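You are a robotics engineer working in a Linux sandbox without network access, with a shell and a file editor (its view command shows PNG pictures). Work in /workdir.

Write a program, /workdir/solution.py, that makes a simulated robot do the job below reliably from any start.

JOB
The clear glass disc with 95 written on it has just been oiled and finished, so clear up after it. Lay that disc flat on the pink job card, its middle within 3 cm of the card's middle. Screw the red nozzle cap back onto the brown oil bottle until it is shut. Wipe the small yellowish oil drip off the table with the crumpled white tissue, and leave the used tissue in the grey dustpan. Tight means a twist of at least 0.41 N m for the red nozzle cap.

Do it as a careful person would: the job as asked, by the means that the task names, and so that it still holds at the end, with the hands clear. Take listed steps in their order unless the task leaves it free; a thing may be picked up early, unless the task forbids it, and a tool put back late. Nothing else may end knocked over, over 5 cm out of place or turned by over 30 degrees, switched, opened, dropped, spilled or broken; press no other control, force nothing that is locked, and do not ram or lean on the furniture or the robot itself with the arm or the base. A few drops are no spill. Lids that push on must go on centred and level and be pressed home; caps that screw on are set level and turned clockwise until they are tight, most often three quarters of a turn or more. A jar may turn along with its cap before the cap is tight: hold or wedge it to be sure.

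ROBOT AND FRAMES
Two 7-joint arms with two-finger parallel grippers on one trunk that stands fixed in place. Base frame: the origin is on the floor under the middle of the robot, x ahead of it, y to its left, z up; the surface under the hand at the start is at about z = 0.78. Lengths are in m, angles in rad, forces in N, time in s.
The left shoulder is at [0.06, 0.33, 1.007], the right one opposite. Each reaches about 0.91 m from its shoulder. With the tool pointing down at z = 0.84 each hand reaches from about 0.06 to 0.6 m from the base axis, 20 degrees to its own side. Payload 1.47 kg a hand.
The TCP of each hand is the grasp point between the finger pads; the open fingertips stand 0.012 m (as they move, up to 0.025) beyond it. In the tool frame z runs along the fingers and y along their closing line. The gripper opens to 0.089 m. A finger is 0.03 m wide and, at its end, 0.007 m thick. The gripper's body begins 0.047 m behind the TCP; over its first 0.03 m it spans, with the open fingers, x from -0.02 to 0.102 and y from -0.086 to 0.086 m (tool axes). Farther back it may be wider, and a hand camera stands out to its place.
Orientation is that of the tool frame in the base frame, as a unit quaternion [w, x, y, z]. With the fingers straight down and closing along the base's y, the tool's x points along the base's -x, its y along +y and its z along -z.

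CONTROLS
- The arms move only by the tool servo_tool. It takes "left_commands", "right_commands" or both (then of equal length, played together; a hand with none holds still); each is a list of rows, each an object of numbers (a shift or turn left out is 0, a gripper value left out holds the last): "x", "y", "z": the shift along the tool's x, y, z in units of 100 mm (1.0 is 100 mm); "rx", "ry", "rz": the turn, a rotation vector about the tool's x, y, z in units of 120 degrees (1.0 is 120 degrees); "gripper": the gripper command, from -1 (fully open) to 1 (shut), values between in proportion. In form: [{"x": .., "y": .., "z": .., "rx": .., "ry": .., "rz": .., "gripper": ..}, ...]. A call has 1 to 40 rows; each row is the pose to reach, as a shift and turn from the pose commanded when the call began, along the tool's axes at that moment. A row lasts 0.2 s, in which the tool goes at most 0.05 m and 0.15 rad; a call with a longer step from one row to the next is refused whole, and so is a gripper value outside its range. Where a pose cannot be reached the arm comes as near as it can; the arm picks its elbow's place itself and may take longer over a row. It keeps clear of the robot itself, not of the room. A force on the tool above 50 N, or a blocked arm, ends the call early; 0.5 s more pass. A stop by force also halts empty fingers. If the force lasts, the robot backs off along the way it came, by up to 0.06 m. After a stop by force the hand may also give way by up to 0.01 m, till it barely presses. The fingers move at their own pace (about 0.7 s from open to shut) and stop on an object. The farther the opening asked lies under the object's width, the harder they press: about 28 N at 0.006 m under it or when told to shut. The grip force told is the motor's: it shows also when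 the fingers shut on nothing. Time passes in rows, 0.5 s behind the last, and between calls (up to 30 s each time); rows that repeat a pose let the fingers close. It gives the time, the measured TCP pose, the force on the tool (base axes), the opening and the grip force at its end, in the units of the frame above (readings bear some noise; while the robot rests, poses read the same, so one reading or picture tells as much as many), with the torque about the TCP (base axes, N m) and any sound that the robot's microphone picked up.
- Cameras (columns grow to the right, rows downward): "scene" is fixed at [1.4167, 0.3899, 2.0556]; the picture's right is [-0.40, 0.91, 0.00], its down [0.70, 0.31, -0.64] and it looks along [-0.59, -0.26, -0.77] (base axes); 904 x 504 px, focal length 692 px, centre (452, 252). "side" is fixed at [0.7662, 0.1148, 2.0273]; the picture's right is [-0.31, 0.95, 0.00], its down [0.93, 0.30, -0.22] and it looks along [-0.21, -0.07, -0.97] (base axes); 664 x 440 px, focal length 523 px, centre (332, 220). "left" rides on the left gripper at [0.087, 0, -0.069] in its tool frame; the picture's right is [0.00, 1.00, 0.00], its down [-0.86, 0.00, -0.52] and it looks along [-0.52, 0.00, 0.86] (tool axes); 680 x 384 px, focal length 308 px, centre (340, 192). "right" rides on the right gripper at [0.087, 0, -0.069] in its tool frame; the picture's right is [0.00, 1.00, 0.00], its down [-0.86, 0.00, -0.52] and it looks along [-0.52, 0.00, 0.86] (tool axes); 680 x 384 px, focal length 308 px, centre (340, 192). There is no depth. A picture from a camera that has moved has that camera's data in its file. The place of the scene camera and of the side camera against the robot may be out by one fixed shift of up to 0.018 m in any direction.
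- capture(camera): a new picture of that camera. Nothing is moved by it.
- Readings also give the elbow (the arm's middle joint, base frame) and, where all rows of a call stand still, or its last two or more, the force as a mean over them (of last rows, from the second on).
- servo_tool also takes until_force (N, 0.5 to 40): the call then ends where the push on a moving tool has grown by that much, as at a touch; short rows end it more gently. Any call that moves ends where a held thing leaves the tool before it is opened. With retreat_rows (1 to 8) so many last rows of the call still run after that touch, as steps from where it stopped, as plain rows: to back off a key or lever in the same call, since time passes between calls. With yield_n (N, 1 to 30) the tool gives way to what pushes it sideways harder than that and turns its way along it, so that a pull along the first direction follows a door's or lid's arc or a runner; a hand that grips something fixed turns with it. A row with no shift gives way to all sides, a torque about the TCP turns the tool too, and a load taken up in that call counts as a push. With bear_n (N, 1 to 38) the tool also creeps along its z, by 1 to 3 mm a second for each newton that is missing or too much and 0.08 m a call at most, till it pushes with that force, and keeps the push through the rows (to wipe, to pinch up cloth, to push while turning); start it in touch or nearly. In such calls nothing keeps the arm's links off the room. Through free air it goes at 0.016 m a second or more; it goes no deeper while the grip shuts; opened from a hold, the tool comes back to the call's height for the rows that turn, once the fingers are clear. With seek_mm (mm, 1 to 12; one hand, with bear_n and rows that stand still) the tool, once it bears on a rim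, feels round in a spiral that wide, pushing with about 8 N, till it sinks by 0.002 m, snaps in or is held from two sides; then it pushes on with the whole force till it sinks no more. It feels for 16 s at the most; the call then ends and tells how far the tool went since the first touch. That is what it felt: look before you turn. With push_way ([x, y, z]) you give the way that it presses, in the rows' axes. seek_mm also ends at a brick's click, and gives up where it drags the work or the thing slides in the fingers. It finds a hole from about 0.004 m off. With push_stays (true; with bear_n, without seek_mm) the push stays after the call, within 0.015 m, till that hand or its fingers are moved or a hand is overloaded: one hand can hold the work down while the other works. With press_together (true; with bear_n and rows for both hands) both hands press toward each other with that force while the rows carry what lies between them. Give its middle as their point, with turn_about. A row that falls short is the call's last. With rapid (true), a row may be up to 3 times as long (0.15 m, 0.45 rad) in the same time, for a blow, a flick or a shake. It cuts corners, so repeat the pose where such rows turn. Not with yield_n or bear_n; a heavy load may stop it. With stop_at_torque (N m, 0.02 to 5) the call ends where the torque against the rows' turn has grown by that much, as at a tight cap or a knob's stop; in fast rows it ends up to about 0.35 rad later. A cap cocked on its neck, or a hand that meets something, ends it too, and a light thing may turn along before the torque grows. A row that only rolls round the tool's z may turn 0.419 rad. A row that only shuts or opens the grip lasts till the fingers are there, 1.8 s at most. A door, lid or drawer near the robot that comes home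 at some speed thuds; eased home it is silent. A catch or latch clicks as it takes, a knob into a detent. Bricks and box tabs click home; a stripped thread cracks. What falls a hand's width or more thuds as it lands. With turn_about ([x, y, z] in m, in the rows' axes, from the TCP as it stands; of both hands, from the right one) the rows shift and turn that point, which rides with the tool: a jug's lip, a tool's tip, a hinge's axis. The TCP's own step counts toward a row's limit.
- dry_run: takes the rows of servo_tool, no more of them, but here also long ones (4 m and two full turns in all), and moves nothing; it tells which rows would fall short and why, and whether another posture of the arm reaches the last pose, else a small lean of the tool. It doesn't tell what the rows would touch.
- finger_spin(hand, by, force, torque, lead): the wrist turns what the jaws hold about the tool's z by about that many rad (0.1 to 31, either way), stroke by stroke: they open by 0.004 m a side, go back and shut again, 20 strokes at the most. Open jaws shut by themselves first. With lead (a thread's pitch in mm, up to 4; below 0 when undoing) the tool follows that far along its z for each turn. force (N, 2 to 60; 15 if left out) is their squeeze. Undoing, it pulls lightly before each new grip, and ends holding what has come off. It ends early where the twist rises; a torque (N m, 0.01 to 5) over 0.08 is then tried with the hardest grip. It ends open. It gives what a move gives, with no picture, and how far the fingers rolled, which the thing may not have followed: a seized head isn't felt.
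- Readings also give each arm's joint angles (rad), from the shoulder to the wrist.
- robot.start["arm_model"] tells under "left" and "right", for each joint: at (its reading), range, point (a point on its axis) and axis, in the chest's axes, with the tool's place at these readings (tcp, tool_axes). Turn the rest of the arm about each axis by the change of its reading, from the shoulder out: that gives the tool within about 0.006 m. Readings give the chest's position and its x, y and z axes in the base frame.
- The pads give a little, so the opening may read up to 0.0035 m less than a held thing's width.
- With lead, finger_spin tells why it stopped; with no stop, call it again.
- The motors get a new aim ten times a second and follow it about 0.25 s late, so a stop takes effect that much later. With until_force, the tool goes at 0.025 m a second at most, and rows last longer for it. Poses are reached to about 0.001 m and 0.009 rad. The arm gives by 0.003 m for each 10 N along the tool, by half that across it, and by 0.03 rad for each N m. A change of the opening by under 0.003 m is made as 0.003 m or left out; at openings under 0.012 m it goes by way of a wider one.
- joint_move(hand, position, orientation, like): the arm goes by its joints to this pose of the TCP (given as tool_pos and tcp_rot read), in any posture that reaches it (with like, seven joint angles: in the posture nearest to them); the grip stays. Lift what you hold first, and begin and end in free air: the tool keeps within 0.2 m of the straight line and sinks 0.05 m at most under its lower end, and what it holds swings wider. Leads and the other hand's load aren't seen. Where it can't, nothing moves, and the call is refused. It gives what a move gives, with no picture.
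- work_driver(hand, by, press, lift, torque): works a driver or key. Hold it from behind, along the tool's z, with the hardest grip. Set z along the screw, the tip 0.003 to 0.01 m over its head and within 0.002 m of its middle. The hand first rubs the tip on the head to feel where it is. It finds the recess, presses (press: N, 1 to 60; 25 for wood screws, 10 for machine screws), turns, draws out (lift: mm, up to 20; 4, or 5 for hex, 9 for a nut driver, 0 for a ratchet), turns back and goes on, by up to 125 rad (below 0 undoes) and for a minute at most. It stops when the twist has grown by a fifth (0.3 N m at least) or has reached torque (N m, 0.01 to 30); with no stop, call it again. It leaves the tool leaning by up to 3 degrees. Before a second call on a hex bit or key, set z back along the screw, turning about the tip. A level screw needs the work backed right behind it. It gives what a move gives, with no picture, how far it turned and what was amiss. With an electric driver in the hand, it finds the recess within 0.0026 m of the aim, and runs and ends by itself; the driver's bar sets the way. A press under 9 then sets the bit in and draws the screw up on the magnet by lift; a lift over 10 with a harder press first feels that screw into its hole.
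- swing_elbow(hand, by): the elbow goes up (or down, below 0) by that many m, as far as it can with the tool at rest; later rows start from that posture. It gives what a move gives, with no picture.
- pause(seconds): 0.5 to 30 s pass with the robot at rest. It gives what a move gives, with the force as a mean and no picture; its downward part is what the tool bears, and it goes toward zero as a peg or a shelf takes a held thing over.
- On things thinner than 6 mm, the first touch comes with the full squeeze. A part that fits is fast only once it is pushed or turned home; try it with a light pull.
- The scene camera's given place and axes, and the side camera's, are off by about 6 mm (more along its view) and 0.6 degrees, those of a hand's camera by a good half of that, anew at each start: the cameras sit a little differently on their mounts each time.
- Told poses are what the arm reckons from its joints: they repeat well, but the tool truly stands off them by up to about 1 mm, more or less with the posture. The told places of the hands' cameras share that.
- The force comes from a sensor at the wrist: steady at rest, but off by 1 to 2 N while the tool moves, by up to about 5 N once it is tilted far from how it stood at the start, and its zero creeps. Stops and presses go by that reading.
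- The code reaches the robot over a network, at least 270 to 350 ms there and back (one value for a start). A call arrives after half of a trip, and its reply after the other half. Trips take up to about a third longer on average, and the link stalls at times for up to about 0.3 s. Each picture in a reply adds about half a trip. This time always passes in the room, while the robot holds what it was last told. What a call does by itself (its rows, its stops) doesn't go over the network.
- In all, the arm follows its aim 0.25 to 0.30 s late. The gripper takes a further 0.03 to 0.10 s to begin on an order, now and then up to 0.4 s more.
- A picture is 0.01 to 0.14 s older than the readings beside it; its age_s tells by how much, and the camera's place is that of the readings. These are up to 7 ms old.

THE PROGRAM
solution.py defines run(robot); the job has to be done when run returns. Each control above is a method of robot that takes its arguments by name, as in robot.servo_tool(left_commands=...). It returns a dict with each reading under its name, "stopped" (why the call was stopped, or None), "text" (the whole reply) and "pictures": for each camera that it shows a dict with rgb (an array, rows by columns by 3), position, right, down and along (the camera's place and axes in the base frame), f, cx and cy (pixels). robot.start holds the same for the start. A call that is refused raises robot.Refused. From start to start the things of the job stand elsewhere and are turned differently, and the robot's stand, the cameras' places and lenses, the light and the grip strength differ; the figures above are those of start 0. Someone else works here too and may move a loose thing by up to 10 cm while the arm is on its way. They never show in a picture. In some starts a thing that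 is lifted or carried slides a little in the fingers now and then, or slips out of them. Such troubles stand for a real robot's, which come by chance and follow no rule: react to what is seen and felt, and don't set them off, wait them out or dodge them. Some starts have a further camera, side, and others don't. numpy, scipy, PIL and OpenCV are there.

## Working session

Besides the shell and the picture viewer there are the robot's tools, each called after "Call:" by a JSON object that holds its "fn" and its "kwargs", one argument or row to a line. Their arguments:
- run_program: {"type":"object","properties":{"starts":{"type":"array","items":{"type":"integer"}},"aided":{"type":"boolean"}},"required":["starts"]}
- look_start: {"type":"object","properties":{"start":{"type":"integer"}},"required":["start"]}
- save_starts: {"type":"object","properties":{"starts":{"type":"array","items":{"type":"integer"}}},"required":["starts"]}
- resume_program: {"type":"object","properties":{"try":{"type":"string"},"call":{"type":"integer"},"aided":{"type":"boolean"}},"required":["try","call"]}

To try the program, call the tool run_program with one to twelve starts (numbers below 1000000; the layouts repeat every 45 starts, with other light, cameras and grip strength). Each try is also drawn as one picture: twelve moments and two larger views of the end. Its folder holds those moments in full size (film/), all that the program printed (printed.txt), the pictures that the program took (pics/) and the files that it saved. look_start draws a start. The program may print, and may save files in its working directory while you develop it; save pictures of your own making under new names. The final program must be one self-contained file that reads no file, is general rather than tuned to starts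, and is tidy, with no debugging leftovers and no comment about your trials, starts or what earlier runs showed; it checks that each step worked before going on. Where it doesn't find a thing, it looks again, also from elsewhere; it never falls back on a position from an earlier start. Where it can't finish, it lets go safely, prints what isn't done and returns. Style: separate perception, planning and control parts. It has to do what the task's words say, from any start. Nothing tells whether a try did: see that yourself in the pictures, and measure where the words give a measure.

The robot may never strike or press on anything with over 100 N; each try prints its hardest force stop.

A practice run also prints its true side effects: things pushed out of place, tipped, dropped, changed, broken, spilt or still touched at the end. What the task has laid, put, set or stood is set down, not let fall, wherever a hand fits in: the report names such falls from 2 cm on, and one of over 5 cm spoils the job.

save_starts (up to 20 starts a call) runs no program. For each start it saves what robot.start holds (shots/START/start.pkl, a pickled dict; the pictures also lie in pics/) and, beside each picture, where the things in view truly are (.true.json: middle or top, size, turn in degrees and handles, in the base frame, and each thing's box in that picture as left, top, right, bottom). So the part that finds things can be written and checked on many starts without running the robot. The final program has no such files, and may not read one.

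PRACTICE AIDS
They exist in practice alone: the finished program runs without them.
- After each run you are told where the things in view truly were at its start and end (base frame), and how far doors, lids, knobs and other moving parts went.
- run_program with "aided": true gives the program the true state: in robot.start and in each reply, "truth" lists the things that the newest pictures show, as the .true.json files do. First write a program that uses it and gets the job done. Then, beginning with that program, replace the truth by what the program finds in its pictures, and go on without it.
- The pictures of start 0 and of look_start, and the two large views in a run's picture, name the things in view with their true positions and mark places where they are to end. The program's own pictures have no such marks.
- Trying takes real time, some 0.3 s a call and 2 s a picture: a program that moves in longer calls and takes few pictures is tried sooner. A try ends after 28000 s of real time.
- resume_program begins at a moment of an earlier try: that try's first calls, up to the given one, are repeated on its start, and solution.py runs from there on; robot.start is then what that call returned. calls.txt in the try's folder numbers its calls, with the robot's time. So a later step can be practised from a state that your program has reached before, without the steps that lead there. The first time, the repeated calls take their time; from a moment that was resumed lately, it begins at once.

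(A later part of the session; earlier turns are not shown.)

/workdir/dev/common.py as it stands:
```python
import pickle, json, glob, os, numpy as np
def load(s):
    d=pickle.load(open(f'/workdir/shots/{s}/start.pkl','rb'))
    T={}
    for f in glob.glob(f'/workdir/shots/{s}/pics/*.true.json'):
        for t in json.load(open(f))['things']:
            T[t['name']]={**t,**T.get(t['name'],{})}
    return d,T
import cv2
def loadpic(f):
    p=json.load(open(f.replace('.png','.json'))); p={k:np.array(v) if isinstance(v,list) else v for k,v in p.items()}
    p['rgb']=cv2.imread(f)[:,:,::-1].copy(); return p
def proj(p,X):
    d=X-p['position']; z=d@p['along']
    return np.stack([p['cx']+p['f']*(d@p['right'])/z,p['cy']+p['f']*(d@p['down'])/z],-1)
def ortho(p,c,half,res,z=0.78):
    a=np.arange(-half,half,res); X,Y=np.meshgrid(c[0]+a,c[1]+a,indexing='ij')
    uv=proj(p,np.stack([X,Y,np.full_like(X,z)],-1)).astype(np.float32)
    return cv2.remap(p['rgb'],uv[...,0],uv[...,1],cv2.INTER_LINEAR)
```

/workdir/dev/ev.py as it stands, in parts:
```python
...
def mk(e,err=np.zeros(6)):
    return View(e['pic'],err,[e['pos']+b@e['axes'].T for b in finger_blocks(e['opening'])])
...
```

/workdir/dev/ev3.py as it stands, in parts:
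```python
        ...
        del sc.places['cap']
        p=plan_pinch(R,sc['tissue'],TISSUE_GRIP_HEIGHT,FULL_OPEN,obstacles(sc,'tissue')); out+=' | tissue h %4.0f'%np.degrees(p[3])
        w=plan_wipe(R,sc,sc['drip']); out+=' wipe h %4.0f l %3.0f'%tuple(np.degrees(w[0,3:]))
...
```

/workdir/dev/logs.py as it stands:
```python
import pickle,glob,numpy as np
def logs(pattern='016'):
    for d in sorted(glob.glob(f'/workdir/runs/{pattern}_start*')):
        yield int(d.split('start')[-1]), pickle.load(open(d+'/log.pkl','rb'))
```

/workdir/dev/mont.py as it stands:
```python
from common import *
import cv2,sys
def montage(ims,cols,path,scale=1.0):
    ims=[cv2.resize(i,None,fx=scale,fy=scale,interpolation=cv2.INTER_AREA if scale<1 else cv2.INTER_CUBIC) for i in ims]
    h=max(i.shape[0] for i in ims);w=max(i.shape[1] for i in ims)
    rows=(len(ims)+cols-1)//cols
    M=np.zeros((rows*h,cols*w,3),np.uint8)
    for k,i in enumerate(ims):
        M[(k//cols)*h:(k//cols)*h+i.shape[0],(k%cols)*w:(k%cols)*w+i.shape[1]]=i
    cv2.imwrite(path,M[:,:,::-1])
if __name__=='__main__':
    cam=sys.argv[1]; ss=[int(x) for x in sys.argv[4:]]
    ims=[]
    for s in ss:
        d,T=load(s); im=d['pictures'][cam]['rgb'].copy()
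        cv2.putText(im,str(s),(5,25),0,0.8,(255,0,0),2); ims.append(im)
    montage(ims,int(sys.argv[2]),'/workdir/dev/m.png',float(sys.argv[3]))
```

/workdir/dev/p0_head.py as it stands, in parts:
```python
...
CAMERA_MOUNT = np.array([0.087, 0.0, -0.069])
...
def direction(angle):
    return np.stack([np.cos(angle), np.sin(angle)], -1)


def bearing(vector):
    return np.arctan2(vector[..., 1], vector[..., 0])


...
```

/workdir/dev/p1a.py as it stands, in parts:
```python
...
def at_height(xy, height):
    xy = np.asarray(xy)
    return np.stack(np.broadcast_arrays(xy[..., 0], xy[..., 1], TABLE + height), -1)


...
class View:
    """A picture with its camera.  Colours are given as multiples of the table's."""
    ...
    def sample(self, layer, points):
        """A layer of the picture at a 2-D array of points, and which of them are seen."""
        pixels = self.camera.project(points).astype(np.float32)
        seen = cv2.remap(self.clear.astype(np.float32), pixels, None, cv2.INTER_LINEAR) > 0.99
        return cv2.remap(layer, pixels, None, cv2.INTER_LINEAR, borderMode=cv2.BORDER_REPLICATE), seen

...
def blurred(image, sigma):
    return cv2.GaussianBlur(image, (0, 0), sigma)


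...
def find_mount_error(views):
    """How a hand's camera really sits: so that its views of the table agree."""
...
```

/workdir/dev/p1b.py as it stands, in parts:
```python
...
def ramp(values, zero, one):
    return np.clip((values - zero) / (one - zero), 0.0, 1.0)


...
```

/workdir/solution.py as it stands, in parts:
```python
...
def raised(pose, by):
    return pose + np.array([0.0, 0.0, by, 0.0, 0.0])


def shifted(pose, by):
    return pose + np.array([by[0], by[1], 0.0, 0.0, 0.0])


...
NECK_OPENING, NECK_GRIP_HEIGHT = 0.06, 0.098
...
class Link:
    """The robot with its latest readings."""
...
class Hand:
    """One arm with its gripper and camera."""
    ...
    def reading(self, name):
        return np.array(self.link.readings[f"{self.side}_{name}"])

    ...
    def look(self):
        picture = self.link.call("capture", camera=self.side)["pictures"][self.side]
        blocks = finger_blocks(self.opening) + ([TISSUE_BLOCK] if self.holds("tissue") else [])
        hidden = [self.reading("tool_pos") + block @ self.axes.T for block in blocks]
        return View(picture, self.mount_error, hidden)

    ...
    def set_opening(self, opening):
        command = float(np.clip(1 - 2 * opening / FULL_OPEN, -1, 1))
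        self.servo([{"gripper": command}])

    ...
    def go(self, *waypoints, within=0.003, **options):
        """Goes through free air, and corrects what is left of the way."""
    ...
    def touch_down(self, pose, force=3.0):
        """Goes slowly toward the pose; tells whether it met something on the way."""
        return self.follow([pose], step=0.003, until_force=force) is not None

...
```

```bash
cd /workdir/dev; sed -i "s/p=plan_pinch(R,sc\['tissue'\],TISSUE_GRIP_HEIGHT,FULL_OPEN,obstacles(sc,'tissue')); out+=' | tissue h %4.0f'%np.degrees(p\[3\])/p=plan_tissue_pinch(R,sc,'tissue'); sc.remove('tissue'); out+=' | tissue h %4.0f l %2.0f'%tuple(np.degrees(p[3:])); out+=' gl %3.0f'%np.degrees(plan_glance(R,sc,sc['drip'])[3])/" ev3.py; python3 ev3.py 2>&1 | cut -c1-170
```

```text
 0 disc side +1 h  -35> -35 det 0.00 | shift 0.035 turn -25 | tissue h   -2 l  0 gl  -4 wipe h   22 l   0 | pan r 0.84 lean 45 off 0.028 1.1s
 1 disc side +1 h   92>  92 det -0.00 | shift 0.000 turn  35 | tissue h    4 l  0 gl  72 wipe h   34 l   0 | pan r 0.83 lean 45 off 0.035 0.8s
 2 disc side +1 h  -38> -38 det 0.00 | shift 0.035 turn -25 | tissue h   10 l  0 gl  36 wipe h   36 l   0 | pan r 0.84 lean 45 off 0.012 1.7s
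 3 disc side +1 h   -8>  -8 det -0.00 | shift 0.000 turn -45 | tissue h    4 l  0 gl  -5 wipe h   34 l   0 | pan r 0.82 lean 33 off 0.000 0.8s
 4 disc side +1 h  -54> -54 det -0.00 | shift 0.000 turn -45 | tissue h   -3 l  0 gl -26 wipe h   26 l   0 | pan r 0.84 lean 45 off 0.024 0.7s
 5 disc side +1 h  -44> -44 det -0.00 | shift 0.000 turn -45 | tissue h   -3 l  0 gl -26 wipe h   26 l   0 | pan r 0.80 lean 33 off 0.028 0.6s
 6 disc side +1 h  -75> -75 det 0.00 | shift 0.000 turn -45 | tissue h   -3 l  0 gl -26 wipe h   26 l   0 | pan r 0.82 lean 33 off 0.012 0.8s
 7 disc side +1 h  -56> -56 det -0.00 | shift 0.000 turn -45 | tissue h    4 l  0 gl  -5 wipe h   34 l   0 | pan r 0.82 lean 33 off 0.012 0.8s
 8 disc side +1 h  -64> -64 det 0.00 | shift 0.000 turn -25 | tissue h    4 l  0 gl  17 wipe h   29 l   0 | pan r 0.82 lean 33 off 0.000 0.7s
 9 disc side +1 h  -45> -45 det 0.00 | shift 0.000 turn -35 | tissue h    4 l  0 gl  -5 wipe h   34 l   0 | pan r 0.83 lean 45 off 0.028 0.8s
10 disc side +1 h  -54> -54 det 0.00 | shift 0.000 turn -45 | tissue h   -3 l  0 gl -26 wipe h   26 l   0 | pan r 0.78 lean 20 off 0.000 0.7s
11 disc side +1 h  -57> -57 det 0.00 | shift 0.000 turn -45 | tissue h   -3 l  0 gl -26 wipe h   26 l   0 | pan r 0.76 lean 20 off 0.000 0.6s
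12 disc side +1 h  -40> -40 det 0.00 | shift 0.035 turn -35 | tissue h    4 l  0 gl  -5 wipe h   34 l   0 | pan r 0.82 lean 33 off 0.012 0.9s
13 disc side +1 h  -49> -49 det 0.00 | shift 0.035 turn  25 | tissue h   -3 l  0 gl -26 wipe h   26 l   0 | pan r 0.70 lean  0 off 0.051 1.0s
14 disc side +1 h  -45> -45 det 0.00 | shift 0.000 turn  35 | tissue h   -2 l  0 gl  -4 wipe h   22 l   0 | pan r 0.76 lean 20 off 0.028 0.9s
15 disc side +1 h  -18> -18 det 0.00 | shift 0.000 turn -45 | tissue h    4 l  0 gl  -5 wipe h   34 l   0 | pan r 0.86 lean 45 off 0.024 0.7s
16 disc side +1 h  -39> -39 det 0.00 | shift 0.000 turn -25 | tissue h   11 l  0 gl  15 wipe h   41 l   0 | pan r 0.77 lean 20 off 0.000 0.8s
17 disc side +1 h  -52> -52 det 0.00 | shift 0.070 turn -35 | tissue h   -2 l  0 gl  -4 wipe h   22 l   0 | pan r 0.86 lean 53 off 0.024 2.4s
18 disc side +1 h  -44> -44 det -0.00 | shift 0.000 turn -45 | tissue h   11 l  0 gl  15 wipe h   40 l   0 | pan r 0.85 lean 45 off 0.052 0.7s
19 disc side +1 h  -21> -21 det 0.00 | shift 0.000 turn -45 | tissue h   11 l  0 gl  66 wipe h   41 l   0 | pan r 0.78 lean 20 off 0.000 0.8s
20 disc side +1 h -120>-120 det 0.00 | shift 0.070 turn -45 | tissue h   -9 l  0 gl -35 wipe h   17 l   0 | pan r 0.84 lean 45 off 0.035 1.5s
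21 disc side +1 h  -42> -42 det 0.00 | shift 0.000 turn -45 | tissue h   -3 l  0 gl -26 wipe h   26 l   0 | pan r 0.81 lean 33 off 0.000 0.7s
22 disc side +1 h   -2>  -2 det -0.00 | shift 0.000 turn -45 | tissue h    4 l  0 gl  -5 wipe h   34 l   0 | pan r 0.77 lean 20 off 0.028 0.7s
23 disc side -1 h -123>-138 det 0.00 | shift 0.000 turn -45 | tissue h   -3 l  0 gl -26 wipe h   26 l   0 | pan r 0.75 lean 20 off 0.028 1.4s
24 disc side +1 h -110>-110 det 0.00 | shift 0.000 turn -25 | tissue h    4 l  0 gl  -5 wipe h   34 l   0 | pan r 0.79 lean 33 off 0.000 0.7s
25 disc side +1 h  -77> -77 det 0.00 | shift 0.000 turn -25 | tissue h    4 l  0 gl  -5 wipe h   34 l   0 | pan r 0.87 lean 53 off 0.050 0.7s
26 disc side -1 h -165>-135 det 0.00 | shift 0.000 turn  45 | tissue h    4 l  0 gl  -5 wipe h   34 l   0 | pan r 0.80 lean 33 off 0.028 0.8s
27 disc side +1 h  -90> -90 det -0.00 | shift 0.000 turn -45 | tissue h   -3 l  0 gl  77 wipe h   26 l   0 | pan r 0.69 lean  0 off 0.028 0.8s
28 disc side +1 h  -49> -49 det -0.00 | shift 0.000 turn -45 | tissue h    4 l  0 gl  -5 wipe h   34 l   0 | pan r 0.85 lean 45 off 0.035 0.8s
29 disc side +1 h  -97> -97 det 0.00 | shift 0.000 turn -65 | tissue h    4 l  0 gl  -5 wipe h  -18 l  17 | pan r 0.77 lean 20 off 0.028 0.7s
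30 disc side +1 h  -41> -41 det 0.00 | shift 0.000 turn -45 | tissue h    4 l  0 gl  -5 wipe h   34 l   0 | pan r 0.84 lean 45 off 0.028 0.8s
31 disc side +1 h  -93> -93 det 0.00 | shift 0.000 turn -25 | tissue h   -9 l  0 gl -35 wipe h   17 l   0 | pan r 0.81 lean 33 off 0.000 0.7s
32 disc side -1 h  -53> -53 det 0.00 | shift 0.000 turn -25 | tissue h    4 l  0 gl  -5 wipe h   34 l   0 | pan r 0.76 lean 20 off 0.012 0.6s
33 disc side +1 h  -42> -42 det 0.00 | shift 0.035 turn  35 | tissue h    4 l  0 gl  -5 wipe h   34 l   0 | pan r 0.85 lean 45 off 0.012 1.9s
34 disc side +1 h   -5>  -5 det 0.00 | shift 0.035 turn  25 | tissue h   10 l  0 gl  36 wipe h   36 l   0 | pan r 0.85 lean 45 off 0.035 1.2s
35 disc side +1 h  -50>-110 det 0.00 | shift 0.000 turn  45 | tissue h    4 l  0 gl  -5 wipe h   34 l   0 | pan r 0.78 lean 20 off 0.028 0.6s
36 disc side +1 h  -56> -56 det 0.00 | shift 0.070 turn -25 | tissue h   11 l  0 gl  66 wipe h   41 l   0 | pan r 0.75 lean 20 off 0.000 2.6s
37 disc side +1 h  -54> -54 det 0.00 | shift 0.035 turn  45 | tissue h   -3 l  0 gl -26 wipe h   26 l   0 | pan r 0.85 lean 45 off 0.012 1.2s
38 disc side +1 h  -57> -57 det -0.00 | shift 0.000 turn  25 | tissue h   -2 l  0 gl  -4 wipe h   22 l   0 | pan r 0.86 lean 45 off 0.062 0.8s
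39 disc side +1 h  -28> -28 det -0.00 | shift 0.000 turn -25 | tissue h   11 l  0 gl  15 wipe h   41 l   0 | pan r 0.81 lean 33 off 0.000 0.8s
40 disc side +1 h  -53> -53 det 0.00 | shift 0.000 turn -25 | tissue h    4 l  0 gl  -5 wipe h   34 l   0 | pan r 0.83 lean 33 off 0.012 0.6s
41 disc side +1 h    5>   5 det 0.00 | shift 0.035 turn -35 | tissue h   -3 l  0 gl -26 wipe h   26 l   0 | pan r 0.85 lean 45 off 0.062 0.8s
42 disc side +1 h  -49> -49 det 0.00 | shift 0.000 turn -25 | tissue h    4 l  0 gl  -5 wipe h   34 l   0 | pan r 0.82 lean 33 off 0.000 0.7s
43 disc side +1 h  -36> -36 det 0.00 | shift 0.000 turn  25 | tissue h    4 l  0 gl  17 wipe h   29 l   0 | pan r 0.81 lean 33 off 0.028 0.4s
44 disc side +1 h  -73> -73 det -0.00 | shift 0.000 turn -45 | tissue h    4 l  0 gl  -5 wipe h   34 l   0 | pan r 0.85 lean 45 off 0.028 0.6s
```

Call:
{"fn": "run_program", "kwargs": {
  "starts": [100,101,102,103,104,107,110,114]
}}

```text
start 100: the program ran to its end; ended at 200 s after 82 calls; force stops 0; side effects: none; picture: runs/020_start100/film.png
truly, at the start (base frame, m): seamed glass disc middle [0.317, 0.005, 0.782], turned -147.0 degrees; job card middle [0.355, 0.2, 0.781], turned -150.0 degrees; oil bottle middle [0.546, -0.037, 0.834], turned 124.0 degrees; crumpled tissue middle [0.484, -0.35, 0.796], its own corners [[0.455, -0.325, 0.78], [0.461, -0.379, 0.792], [0.506, -0.37, 0.78], [0.51, -0.34, 0.79]], 26% lying open; dustpan top [0.838, -0.218, 0.785], turned 149.0 degrees; curled sandpaper middle [0.571, -0.182, 0.801], its own corners [[0.608, -0.207, 0.83], [0.533, -0.16, 0.83], [0.542, -0.144, 0.81], [0.617, -0.19, 0.809]], 36% lying open; red nozzle cap middle [0.49, 0.24, 0.802], turned -90.0 degrees
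truly, at the end (base frame, m): seamed glass disc middle [0.36, 0.196, 0.785], turned -144.0 degrees; job card middle [0.355, 0.2, 0.781], turned -150.0 degrees; oil bottle middle [0.545, -0.035, 0.834], turned 120.0 degrees; crumpled tissue middle [0.484, -0.35, 0.796], its own corners [[0.455, -0.325, 0.78], [0.461, -0.379, 0.792], [0.506, -0.37, 0.78], [0.51, -0.34, 0.79]], 26% lying open; dustpan top [0.838, -0.218, 0.785], turned 149.0 degrees; half grindstone middle [0.601, -0.635, 0.796], turned -90.0 degrees
empty 0.0
empty 0.0
disc off card 0.0063
holder sees [-2.735   2.6707]
cap height 0.10839999999999984
cap height 0.0999999999999999
seated off [1.8775 2.5343]
spin the twist at the wrist rose to the torque asked for 4.573
tight True 27.3
cap height 0.09639999999999992
All done.

start 101: the program ran to its end; ended at 197 s after 84 calls; force stops 0; side effects: none; picture: runs/020_start101/film.png
truly, at the start (base frame, m): seamed glass disc middle [0.274, 0.064, 0.782], turned -47.0 degrees; job card middle [0.313, 0.359, 0.781], turned 55.0 degrees; oil bottle middle [0.564, 0.069, 0.834], turned -69.0 degrees; crumpled tissue middle [0.484, -0.35, 0.796], its own corners [[0.455, -0.325, 0.78], [0.461, -0.379, 0.792], [0.506, -0.37, 0.78], [0.51, -0.34, 0.79]], 26% lying open; dustpan top [0.817, -0.201, 0.785], turned -141.0 degrees; red nozzle cap middle [0.49, 0.24, 0.802], turned -90.0 degrees; curled sandpaper middle [0.571, -0.182, 0.801], its own corners [[0.608, -0.207, 0.83], [0.533, -0.16, 0.83], [0.542, -0.144, 0.81], [0.618, -0.19, 0.809]], 36% lying open
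truly, at the end (base frame, m): seamed glass disc middle [0.309, 0.363, 0.785], turned -47.0 degrees; job card middle [0.313, 0.359, 0.781], turned 55.0 degrees; oil bottle middle [0.56, 0.069, 0.834], turned -82.0 degrees; crumpled tissue middle [0.484, -0.35, 0.796], its own corners [[0.455, -0.325, 0.78], [0.461, -0.379, 0.792], [0.506, -0.37, 0.78], [0.51, -0.34, 0.79]], 26% lying open; dustpan top [0.817, -0.201, 0.785], turned -141.0 degrees; half grindstone middle [0.601, -0.635, 0.796], turned -90.0 degrees
empty 0.0
empty 0.0
disc off card 0.0059
holder sees [ 0.0113 -1.6204]
cap height 0.10879999999999984
cap height 0.09759999999999991
seated off [-2.6213 -2.1564]
spin the twist at the wrist rose to the torque asked for 4.555
tight True 27.5
cap height 0.09199999999999994
All done.

start 102: the program ran to its end; ended at 256 s after 108 calls; force stops 0; side effects: none; picture: runs/020_start102/film.png
truly, at the start (base frame, m): seamed glass disc middle [0.302, 0.152, 0.782], turned 125.0 degrees; job card middle [0.39, 0.411, 0.781], turned -157.0 degrees; oil bottle middle [0.718, 0.127, 0.834], turned -108.0 degrees; crumpled tissue middle [0.484, -0.3, 0.796], its own corners [[0.455, -0.275, 0.78], [0.461, -0.329, 0.792], [0.506, -0.32, 0.78], [0.51, -0.29, 0.79]], 26% lying open; dustpan top [0.873, -0.176, 0.785], turned -72.0 degrees; red nozzle cap middle [0.49, 0.29, 0.802], turned -90.0 degrees; curled sandpaper middle [0.571, -0.132, 0.801], its own corners [[0.608, -0.157, 0.83], [0.533, -0.11, 0.83], [0.542, -0.094, 0.81], [0.618, -0.14, 0.809]], 36% lying open
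truly, at the end (base frame, m): seamed glass disc middle [0.389, 0.412, 0.785], turned 127.0 degrees; job card middle [0.39, 0.411, 0.781], turned -157.0 degrees; oil bottle middle [0.718, 0.127, 0.834], turned -121.0 degrees; crumpled tissue middle [0.484, -0.3, 0.796], its own corners [[0.455, -0.275, 0.78], [0.461, -0.329, 0.792], [0.506, -0.32, 0.78], [0.51, -0.29, 0.79]], 26% lying open; dustpan top [0.873, -0.176, 0.785], turned -72.0 degrees; half grindstone middle [0.601, -0.585, 0.796], turned -90.0 degrees; blue bottle cap middle [0.438, -0.91, 0.953], turned -70.0 degrees
empty 0.0
empty 0.0
disc off card 0.0013
holder sees [-1.3014 -1.7037]
cap height 0.10959999999999984
cap height 0.0987999999999999
seated off [-1.2254 -3.0378]
spin the twist at the wrist rose to the torque asked for 4.381
tight True 27.4
cap height 0.09559999999999992
All done.

start 103: the program ran to its end; ended at 246 s after 107 calls; force stops 0; side effects: none; picture: runs/020_start103/film.png
truly, at the start (base frame, m): seamed glass disc middle [0.423, -0.099, 0.782], turned 175.0 degrees; job card middle [0.381, 0.305, 0.781], turned -61.0 degrees; oil bottle middle [0.63, 0.182, 0.834], turned -117.0 degrees; crumpled tissue middle [0.484, -0.35, 0.796], its own corners [[0.455, -0.325, 0.78], [0.461, -0.379, 0.792], [0.506, -0.37, 0.78], [0.51, -0.34, 0.79]], 26% lying open; dustpan top [0.774, -0.137, 0.786], turned 87.0 degrees; red nozzle cap middle [0.49, 0.24, 0.802], turned -90.0 degrees; curled sandpaper middle [0.571, -0.182, 0.801], its own corners [[0.608, -0.207, 0.83], [0.533, -0.16, 0.83], [0.542, -0.144, 0.81], [0.617, -0.19, 0.809]], 36% lying open
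truly, at the end (base frame, m): seamed glass disc middle [0.382, 0.305, 0.785], turned 176.0 degrees; job card middle [0.381, 0.305, 0.781], turned -61.0 degrees; oil bottle middle [0.63, 0.181, 0.834], turned -127.0 degrees; crumpled tissue middle [0.484, -0.35, 0.796], its own corners [[0.455, -0.325, 0.78], [0.461, -0.379, 0.792], [0.506, -0.37, 0.78], [0.51, -0.34, 0.79]], 26% lying open; dustpan top [0.774, -0.137, 0.786], turned 87.0 degrees; half grindstone middle [0.601, -0.635, 0.796], turned -90.0 degrees
empty 0.0
empty 0.0
disc off card 0.0013
holder sees [-2.7043 -0.8985]
cap height 0.10839999999999984
cap height 0.0991999999999999
seated off [-1.9459  2.1696]
spin the twist at the wrist rose to the torque asked for 4.503
tight True 27.9
cap height 0.09639999999999992
All done.

start 104: the program ran to its end; ended at 198 s after 83 calls; force stops 0; side effects: none; picture: runs/020_start104/film.png
truly, at the start (base frame, m): seamed glass disc middle [0.395, -0.052, 0.782], turned -142.0 degrees; job card middle [0.36, 0.344, 0.781], turned -149.0 degrees; oil bottle middle [0.512, 0.174, 0.834], turned 25.0 degrees; crumpled tissue middle [0.534, -0.35, 0.796], its own corners [[0.505, -0.325, 0.78], [0.511, -0.379, 0.792], [0.556, -0.37, 0.78], [0.56, -0.34, 0.79]], 26% lying open; dustpan top [0.833, -0.167, 0.785], turned 95.0 degrees; curled sandpaper middle [0.621, -0.182, 0.801], its own corners [[0.658, -0.207, 0.83], [0.583, -0.16, 0.83], [0.592, -0.144, 0.81], [0.667, -0.19, 0.809]], 36% lying open; red nozzle cap middle [0.54, 0.24, 0.802], turned -90.0 degrees
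truly, at the end (base frame, m): seamed glass disc middle [0.362, 0.346, 0.785], turned -140.0 degrees; job card middle [0.36, 0.344, 0.781], turned -149.0 degrees; oil bottle middle [0.509, 0.173, 0.834], turned 14.0 degrees; crumpled tissue middle [0.534, -0.35, 0.796], its own corners [[0.505, -0.325, 0.78], [0.511, -0.379, 0.792], [0.556, -0.37, 0.78], [0.56, -0.34, 0.79]], 26% lying open; dustpan top [0.833, -0.167, 0.785], turned 95.0 degrees; red nozzle cap middle [0.509, 0.173, 0.898], turned -132.0 degrees
empty 0.0
empty 0.0
disc off card 0.0026
holder sees [-1.8771 -3.5002]
cap height 0.11199999999999982
cap height 0.10159999999999988
seated off [-3.0474 -1.158 ]
spin the twist at the wrist rose to the torque asked for 4.59
tight True 27.7
cap height 0.09639999999999992
All done.

start 107: the program ran to its end; ended at 254 s after 117 calls; force stops 0; side effects: none; picture: runs/020_start107/film.png
truly, at the start (base frame, m): seamed glass disc middle [0.348, 0.009, 0.782], turned 29.0 degrees; job card middle [0.365, 0.206, 0.781], turned -47.0 degrees; oil bottle middle [0.599, 0.311, 0.834], turned 129.0 degrees; crumpled tissue middle [0.534, -0.35, 0.796], its own corners [[0.505, -0.325, 0.78], [0.511, -0.379, 0.792], [0.556, -0.37, 0.78], [0.56, -0.34, 0.79]], 26% lying open; dustpan top [0.954, -0.209, 0.785], turned 180.0 degrees; red nozzle cap middle [0.54, 0.24, 0.802], turned -90.0 degrees; curled sandpaper middle [0.621, -0.182, 0.801], its own corners [[0.658, -0.207, 0.83], [0.583, -0.16, 0.83], [0.592, -0.144, 0.81], [0.667, -0.19, 0.809]], 36% lying open
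truly, at the end (base frame, m): seamed glass disc middle [0.365, 0.204, 0.785], turned 29.0 degrees; job card middle [0.365, 0.206, 0.781], turned -47.0 degrees; oil bottle middle [0.606, 0.313, 0.834], turned 124.0 degrees; crumpled tissue middle [0.534, -0.35, 0.796], its own corners [[0.505, -0.325, 0.78], [0.511, -0.379, 0.792], [0.556, -0.37, 0.78], [0.56, -0.34, 0.79]], 26% lying open; dustpan top [0.954, -0.209, 0.785], turned 180.0 degrees; red nozzle cap middle [0.606, 0.313, 0.897], turned 60.0 degrees
empty 0.0
empty 0.0
disc off card 0.0015
moved bottle [0.5639 0.369 ] [0.57   0.3543]
Setback: the bottle does not stand where it was put.
holder sees [0.9336 2.065 ]
cap height 0.10759999999999985
cap height 0.0983999999999999
seated off [-0.6255  3.3932]
spin the twist at the wrist rose to the torque asked for 4.503
tight True 27.7
cap height 0.09479999999999993
All done.

start 110: the program ran to its end; ended at 284 s after 114 calls; force stops 0; side effects: none; picture: runs/020_start110/film.png
truly, at the start (base frame, m): seamed glass disc middle [0.327, -0.065, 0.782], turned 73.0 degrees; job card middle [0.237, 0.285, 0.781], turned -44.0 degrees; oil bottle middle [0.689, -0.065, 0.834], turned -92.0 degrees; crumpled tissue middle [0.484, -0.4, 0.796], its own corners [[0.455, -0.375, 0.78], [0.461, -0.429, 0.792], [0.506, -0.42, 0.78], [0.51, -0.39, 0.79]], 26% lying open; dustpan top [0.943, -0.194, 0.785], turned 155.0 degrees; curled sandpaper middle [0.571, -0.232, 0.801], its own corners [[0.608, -0.257, 0.83], [0.533, -0.21, 0.83], [0.542, -0.194, 0.81], [0.617, -0.24, 0.809]], 36% lying open; red nozzle cap middle [0.49, 0.19, 0.802], turned -90.0 degrees
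truly, at the end (base frame, m): seamed glass disc middle [0.238, 0.286, 0.785], turned 73.0 degrees; job card middle [0.237, 0.285, 0.781], turned -44.0 degrees; oil bottle middle [0.691, -0.066, 0.834], turned -92.0 degrees; crumpled tissue middle [0.484, -0.4, 0.796], its own corners [[0.455, -0.375, 0.78], [0.461, -0.429, 0.792], [0.506, -0.42, 0.78], [0.51, -0.39, 0.79]], 26% lying open; dustpan top [0.943, -0.194, 0.785], turned 155.0 degrees; half grindstone middle [0.601, -0.685, 0.796], turned -90.0 degrees
empty 0.0
empty 0.0
disc off card 0.0020
holder sees [-3.2484 -0.494 ]
cap height 0.11119999999999983
cap height 0.10559999999999986
cap height 0.10159999999999988
seated off [-0.4035  2.2959]
spin the twist at the wrist rose to the torque asked for 4.503
tight True 27.6
cap height 0.10159999999999988
All done.

start 114: the program ran to its end; ended at 202 s after 81 calls; force stops 0; side effects: none; picture: runs/020_start114/film.png
truly, at the start (base frame, m): seamed glass disc middle [0.275, -0.015, 0.782], turned 9.0 degrees; job card middle [0.234, 0.406, 0.781], turned 18.0 degrees; oil bottle middle [0.625, 0.193, 0.834], turned 60.0 degrees; crumpled tissue middle [0.484, -0.3, 0.796], its own corners [[0.455, -0.275, 0.78], [0.461, -0.329, 0.792], [0.506, -0.32, 0.78], [0.51, -0.29, 0.79]], 26% lying open; dustpan top [0.864, -0.247, 0.785], turned -6.0 degrees; red nozzle cap middle [0.49, 0.29, 0.802], turned -90.0 degrees; curled sandpaper middle [0.571, -0.132, 0.801], its own corners [[0.608, -0.157, 0.83], [0.533, -0.11, 0.83], [0.542, -0.094, 0.81], [0.618, -0.14, 0.809]], 36% lying open
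truly, at the end (base frame, m): seamed glass disc middle [0.232, 0.409, 0.785], turned 7.0 degrees; job card middle [0.234, 0.406, 0.781], turned 18.0 degrees; oil bottle middle [0.624, 0.192, 0.834], turned 61.0 degrees; crumpled tissue middle [0.484, -0.3, 0.796], its own corners [[0.455, -0.275, 0.78], [0.461, -0.329, 0.792], [0.506, -0.32, 0.78], [0.51, -0.29, 0.79]], 26% lying open; dustpan top [0.864, -0.247, 0.785], turned -6.0 degrees; half grindstone middle [0.601, -0.585, 0.796], turned -90.0 degrees
empty 0.0
empty 0.0
disc off card 0.0038
holder sees [ 1.6424 -0.4088]
moved disc [0.2284 0.4093] [0.658  0.1268]
cap height 0.0991999999999999
seated off [-0.1955  0.0457]
spin the twist at the wrist rose to the torque asked for 4.294
tight True 27.9
cap height 0.09679999999999991
All done.
```

```bash
cd /workdir/dev; cat > mp.py <<'EOF'
"""mp.py RUN cols scale n1 n2 ... : montage of a run's pictures (by number; negative = from the end)"""
from mont import *
import glob
fs=sorted(glob.glob(f'/workdir/runs/{sys.argv[1]}/pics/*.png')); ims=[]
for n in map(int,sys.argv[4:]):
    f=fs[n] if n<0 else [f for f in fs if int(os.path.basename(f)[:3])==n][0]
    im=cv2.imread(f)[:,:,::-1].copy(); cv2.putText(im,os.path.basename(f)[:-4],(5,25),0,0.8,(255,255,0),2); ims.append(im)
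montage(ims,int(sys.argv[2]),'/workdir/dev/m.png',float(sys.argv[3]))
EOF
ls ../runs/020_start107/pics/*.png | xargs -n1 basename | tr '\n' ' '; echo; ls ../runs/020_start110/pics/*.png | xargs -n1 basename | tr '\n' ' '; echo;  ls ../runs/020_start114/pics/*.png | xargs -n1 basename | tr '\n' ' '
```

```text
000_left.png 000_right.png 000_scene.png 000_side.png 001_right.png 004_right.png 007_right.png 009_right.png 012_right.png 015_left.png 018_left.png 021_left.png 023_left.png 027_left.png 030_left.png 044_left.png 046_left.png 049_left.png 053_left.png 055_left.png 067_left.png 071_left.png 074_left.png 077_left.png 084_right.png 086_right.png 094_left.png 096_left.png 103_left.png 109_right.png 112_right.png 121_right.png 131_left.png 133_left.png 143_left.png 
000_left.png 000_right.png 000_scene.png 000_side.png 001_right.png 004_right.png 007_right.png 009_right.png 012_right.png 015_left.png 018_left.png 021_left.png 023_left.png 029_left.png 031_left.png 047_left.png 049_left.png 052_left.png 056_left.png 058_left.png 069_left.png 073_left.png 080_right.png 082_right.png 090_left.png 092_left.png 098_left.png 104_right.png 107_right.png 110_right.png 120_right.png 129_left.png 131_left.png 141_left.png 
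000_left.png 000_right.png 000_scene.png 000_side.png 001_right.png 004_right.png 007_right.png 009_right.png 012_right.png 015_left.png 018_left.png 021_left.png 023_left.png 028_left.png 030_left.png 046_left.png 049_left.png 051_left.png 055_left.png 062_right.png 065_right.png 071_left.png 073_left.png 075_left.png 081_left.png 087_right.png 097_right.png 
```

```bash
cd /workdir/dev; python3 mp.py 020_start110 3 0.8 82 104 107 110 120 98; cp m.png m1.png; python3 mp.py 020_start107 3 0.8 53 55 67 71 133 143; cp m.png m2.png;  python3 mp.py 020_start114 3 0.8 71 73 75; python3 -c "
import cv2,numpy as np
cv2.imwrite('m.png',np.vstack([cv2.imread(f) for f in ('m1.png','m2.png','m.png')]))"
```

```text
(no output)
```

View /workdir/dev/m.png

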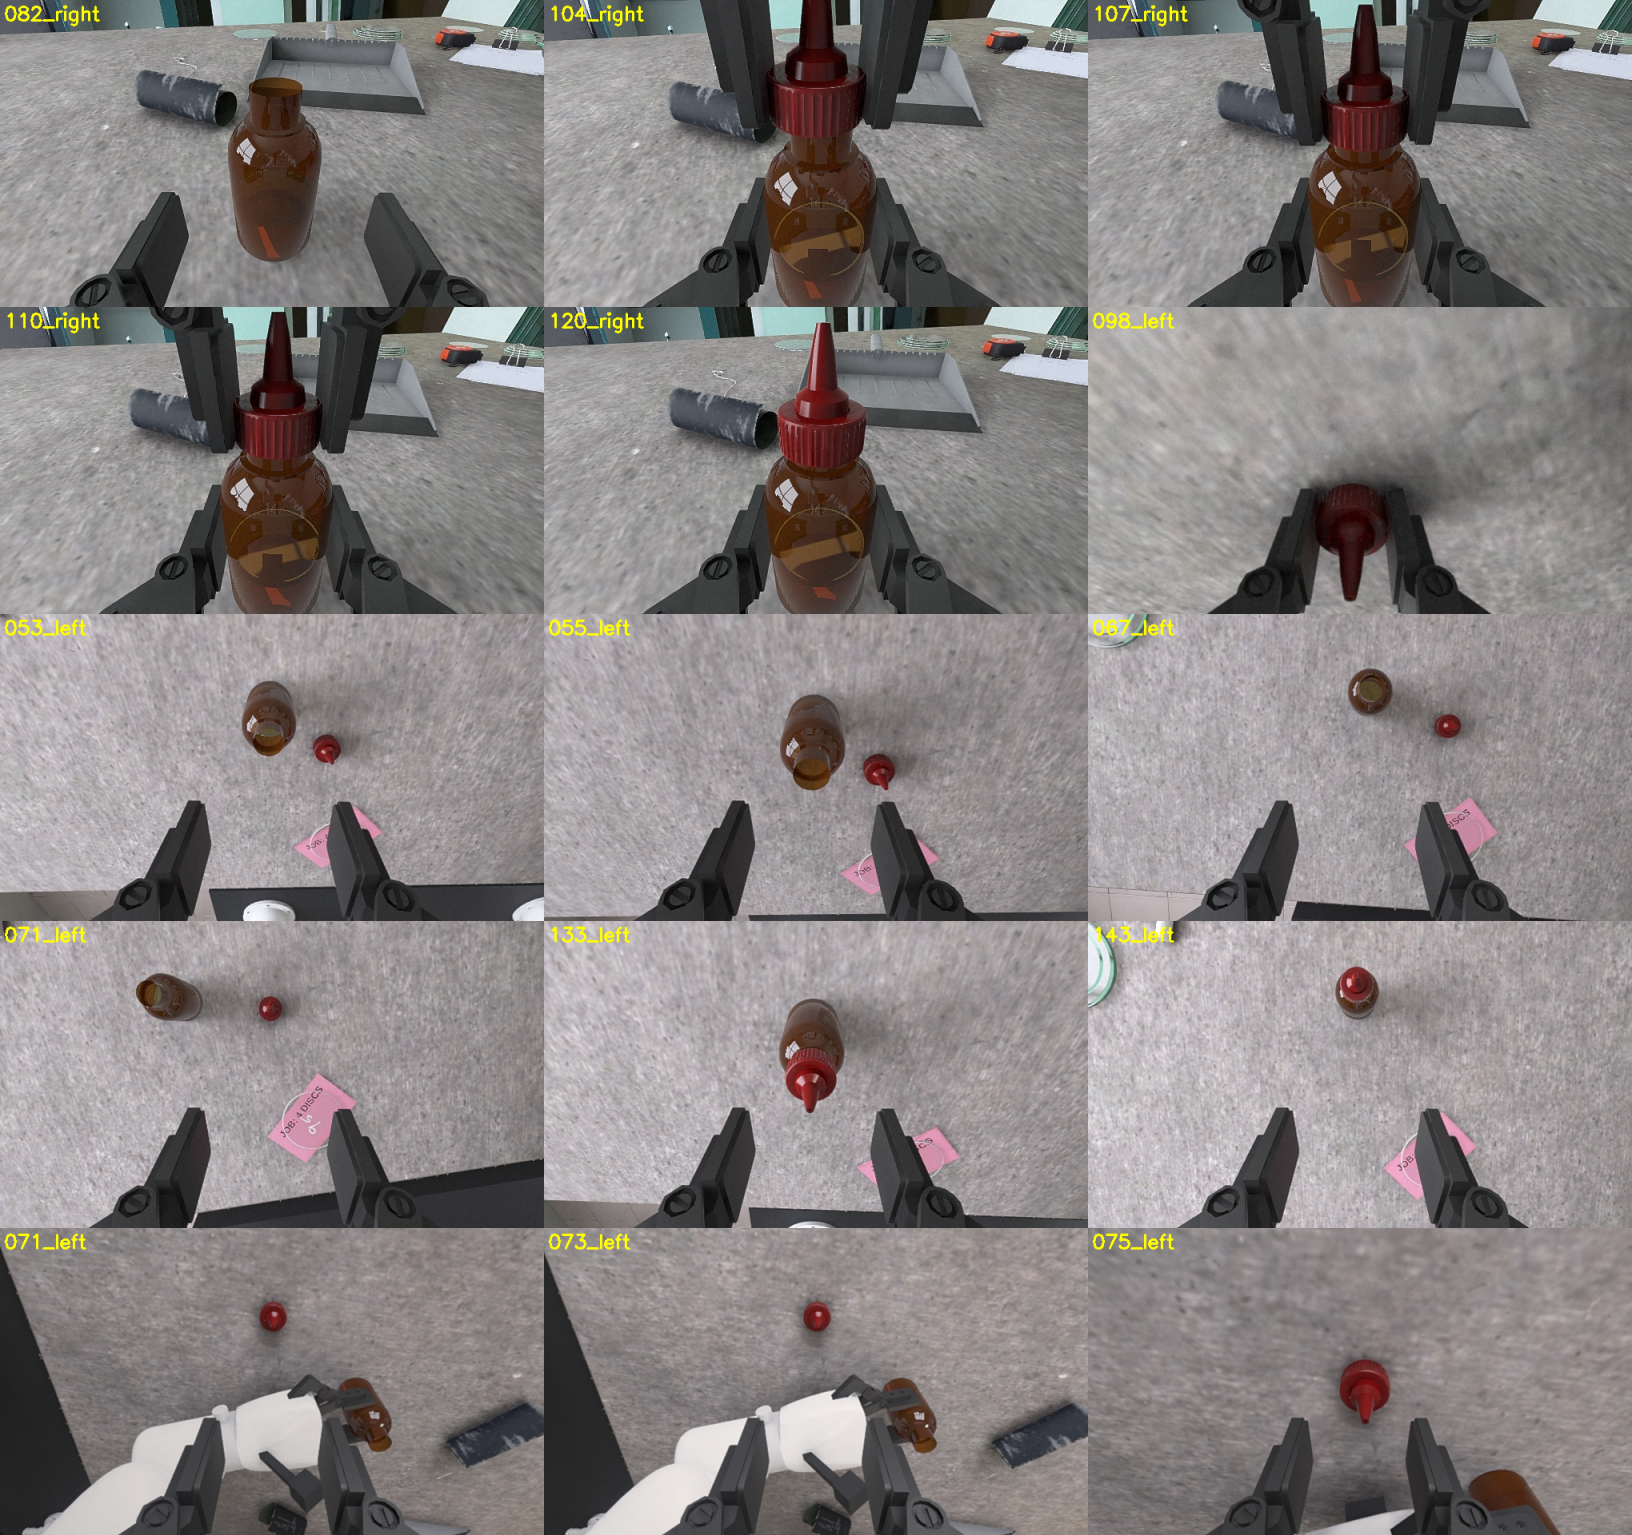

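```bash
cd /workdir/dev; cat > ev6.py <<'EOF'
from ev import *
from common import loadpic
import glob,os
np.set_printoptions(precision=4,suppress=True,linewidth=200)
CAM=np.array([[0,1,0],[-0.857,0,-0.515],[-0.515,0,0.857]]).T
def toolpose(p):
    R=np.transpose([p['right'],p['down'],p['along']])@CAM.T
    return p['position']-R@CAMERA_MOUNT,R
def runviews(run,side):
    fs=sorted(glob.glob(f'{run}/pics/*_{side}.png'))[1:]
    out=[]
    for i,f in enumerate(fs):
        p=loadpic(f); pos,R=toolpose(p); out.append((f,p,pos,R))
    n=5 if side=='right' else 4
    err=find_mount_error([mk(dict(pic=p,pos=pos,axes=R,opening=0.0887 if i==0 else 0)) for i,(f,p,pos,R) in enumerate(out[:n])])
    return out,err
def cap_foot(view, axis, heading, dbg=None):
    heights, across = np.arange(0.108, 0.14, 0.0004), np.arange(-0.02, 0.0201, 0.0004)
    plane = at_height(axis + across[:, None] * direction(heading + np.pi / 2), heights[:, None])
    red, green, blue = np.moveaxis(view.sample(blurred(view.rgb, 1.0), plane)[0], 2, 0)
    cap = ramp(red / green, 1.15, 1.5) * ramp(green / blue, 1.45, 1.25)
    widths = cap.sum(1) * 0.0004
    if dbg is not None: dbg.append(np.hstack([np.clip(np.dstack([red,green,blue])*120,0,255),np.dstack([cap*255]*3)]).astype(np.uint8)[::-1])
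    return heights[0] + 0.0004 * ramp(widths, 0.012, 0.016).sum() - 0.022
if __name__=='__main__':
    ims=[]
    for run in sorted(glob.glob('../runs/020_*')+glob.glob('../runs/018_*')):
        V,err=runviews(run,'right'); o=[]; k=0; row=[]
        for f,p,pos,R in V:
            if abs(R[2,2])<0.2:
                k+=1
                if k>2:
                    h=bearing(R[:2,2]); o.append(cap_foot(View(p,err),pos[:2]+0.014*direction(h),h,row))
        ims+=(row+[row[0]*0]*4)[:4]
        print(run[8:],np.array(o))
    montage(ims,8,'m.png',1.0)
EOF
python3 ev6.py
```

```text
018_start0 [0.1069 0.0968 0.0942]
018_start2 [0.1086 0.1002 0.0889 0.086  0.1085 0.1004 0.0966]
018_start23 [0.1075 0.0982 0.0951]
020_start100 [0.1074 0.098  0.0949]
020_start101 [0.1079 0.0985 0.0953]
020_start102 [0.1085 0.099  0.096 ]
020_start103 [0.1074 0.0981 0.0951]
020_start104 [0.1074 0.0975 0.0939]
020_start107 [0.1088 0.0991 0.095 ]
020_start110 [0.1098 0.1017 0.1009 0.0987]
020_start114 [0.1007 0.098 ]
```

View /workdir/dev/m.png

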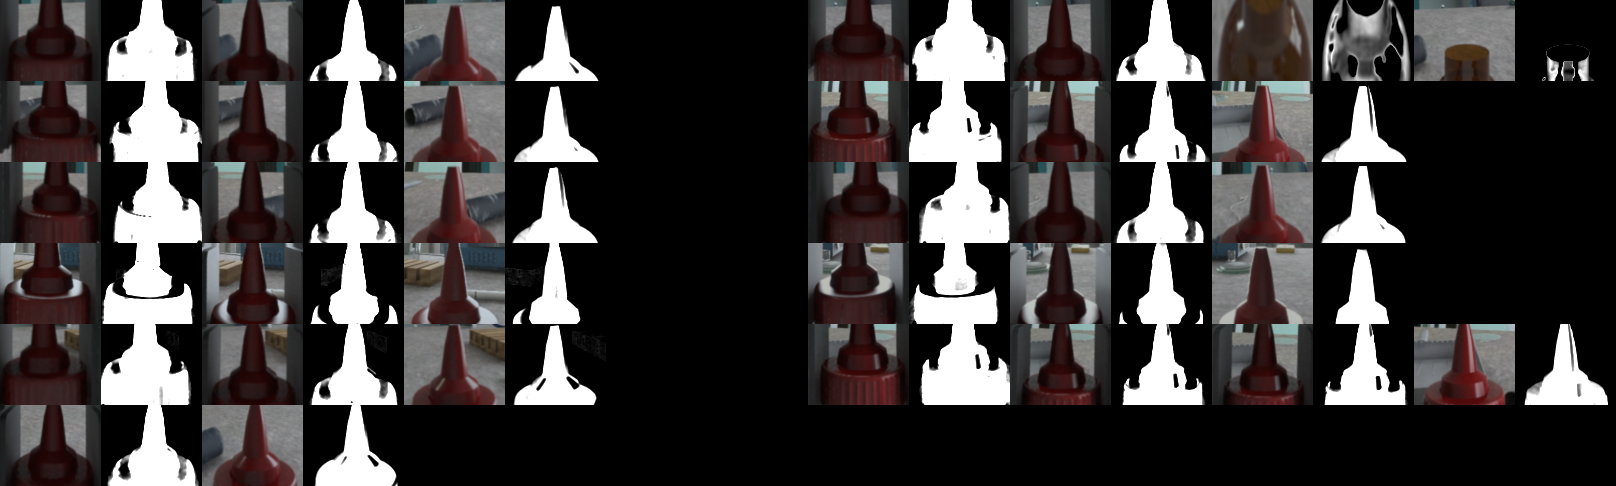

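```bash
cd /workdir; sed -n 38,58p runs/020_start107/calls.txt | tr '\n' ';'; ls runs/020_start107/film; cat runs/020_start107/pics/055_left.json; cat runs/020_start107/pics/067_left.json
```

```text
38 79.8 s servo_tool;39 80.2 s capture;40 84.9 s servo_tool;41 86.7 s servo_tool;42 87.0 s capture;43 89.5 s servo_tool;44 89.9 s capture;45 92.6 s servo_tool;46 94.3 s servo_tool;47 95.5 s servo_tool;48 97.6 s servo_tool;49 98.8 s servo_tool;50 100.3 s servo_tool;51 101.7 s servo_tool;52 103.8 s servo_tool;53 104.2 s capture;54 107.7 s servo_tool;55 110.9 s servo_tool;56 111.2 s capture;57 114.0 s servo_tool;58 114.3 s capture;00_0s.png
01_22s.png
02_46s.png
03_66s.png
04_80s.png
05_96s.png
06_108s.png
07_132s.png
08_148s.png
09_176s.png
10_218s.png
11_254s.png
{"position": [0.6855, 0.3035, 1.025], "right": [-0.0368, -0.9994, -0.0047], "down": [-0.86, 0.0293, 0.5094], "along": [-0.509, 0.0228, -0.8605], "f": 308.5, "cx": 340.0, "cy": 192.0, "age_s": 0.089}{"position": [0.5371, 0.3658, 1.1447], "right": [0.0752, -0.9972, 0.0037], "down": [-0.9801, -0.0733, 0.1848], "along": [-0.184, -0.0175, -0.9828], "f": 308.5, "cx": 340.0, "cy": 192.0, "age_s": 0.105}
```

View /workdir/runs/020_start107/film.png

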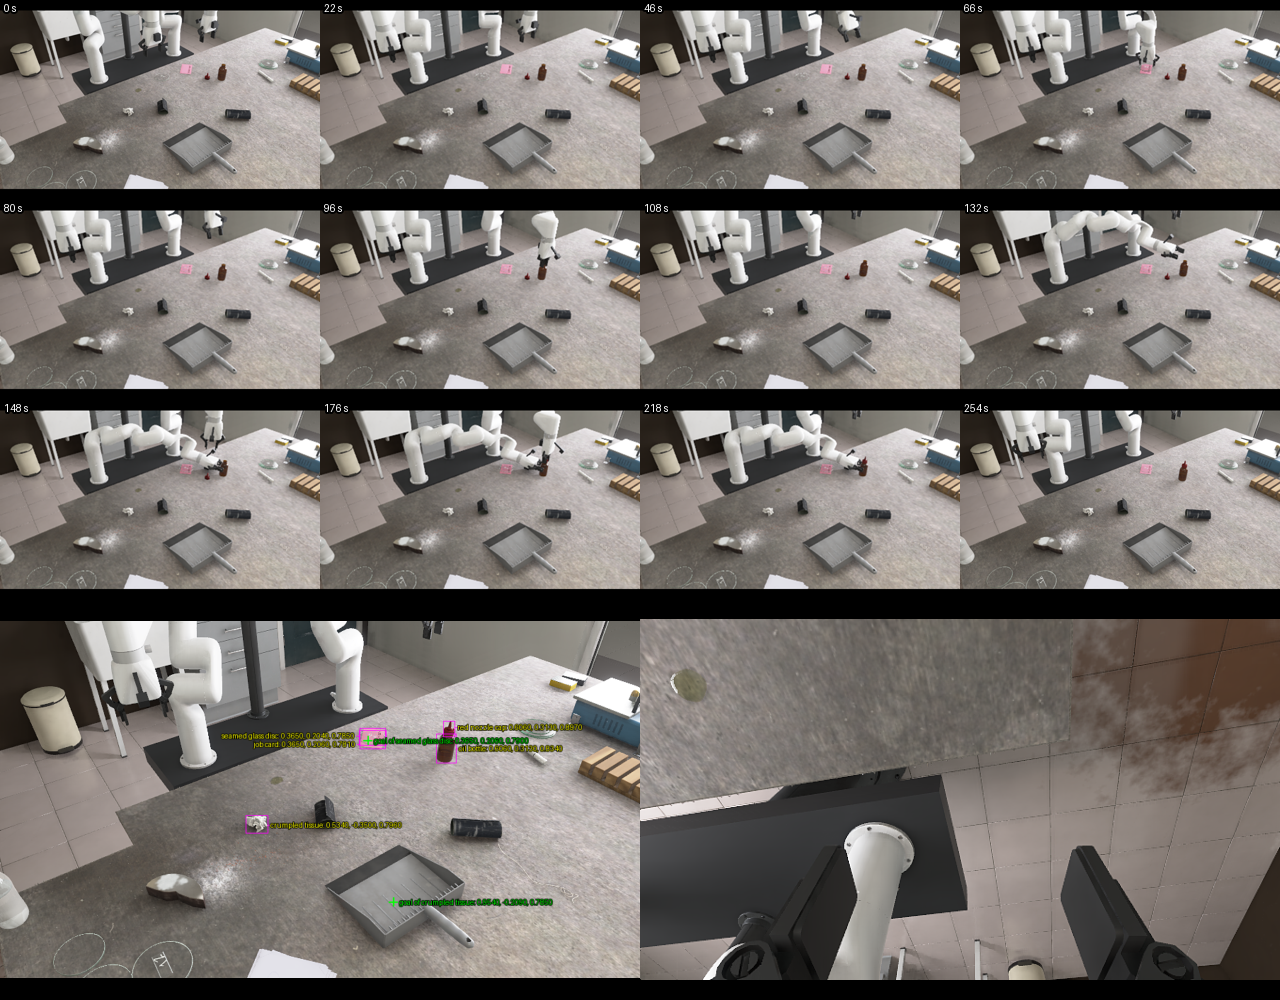

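```bash
cd /workdir/dev; cp ../solution.py /tmp/sol_keep.py; cat >> ../solution.py <<'EOF'


def run(robot):
    np.set_printoptions(precision=4, suppress=True, linewidth=200)
    link = Link(robot); hand = Hand(link, "left")
    def t(tag):
        hand.look()
        for x in link.readings["truth"]:
            if x["name"] == "oil bottle": print(tag, hand.pose, hand.opening, hand.reading("wrist_force"), x["centre"], x["tilt"])
    t("gripped")
    p = hand.pose
    hand.go(raised(p, 0.005), step=0.003); t("lifted")
    hand.go(raised(shifted(p, (-.035, .0606)), 0.005), step=0.012); t("carried")
    hand.touch_down(raised(hand.pose, -0.012)); t("down")
    hand.set_opening(NECK_OPENING); t("open")
EOF
```

```text
(no output)
```

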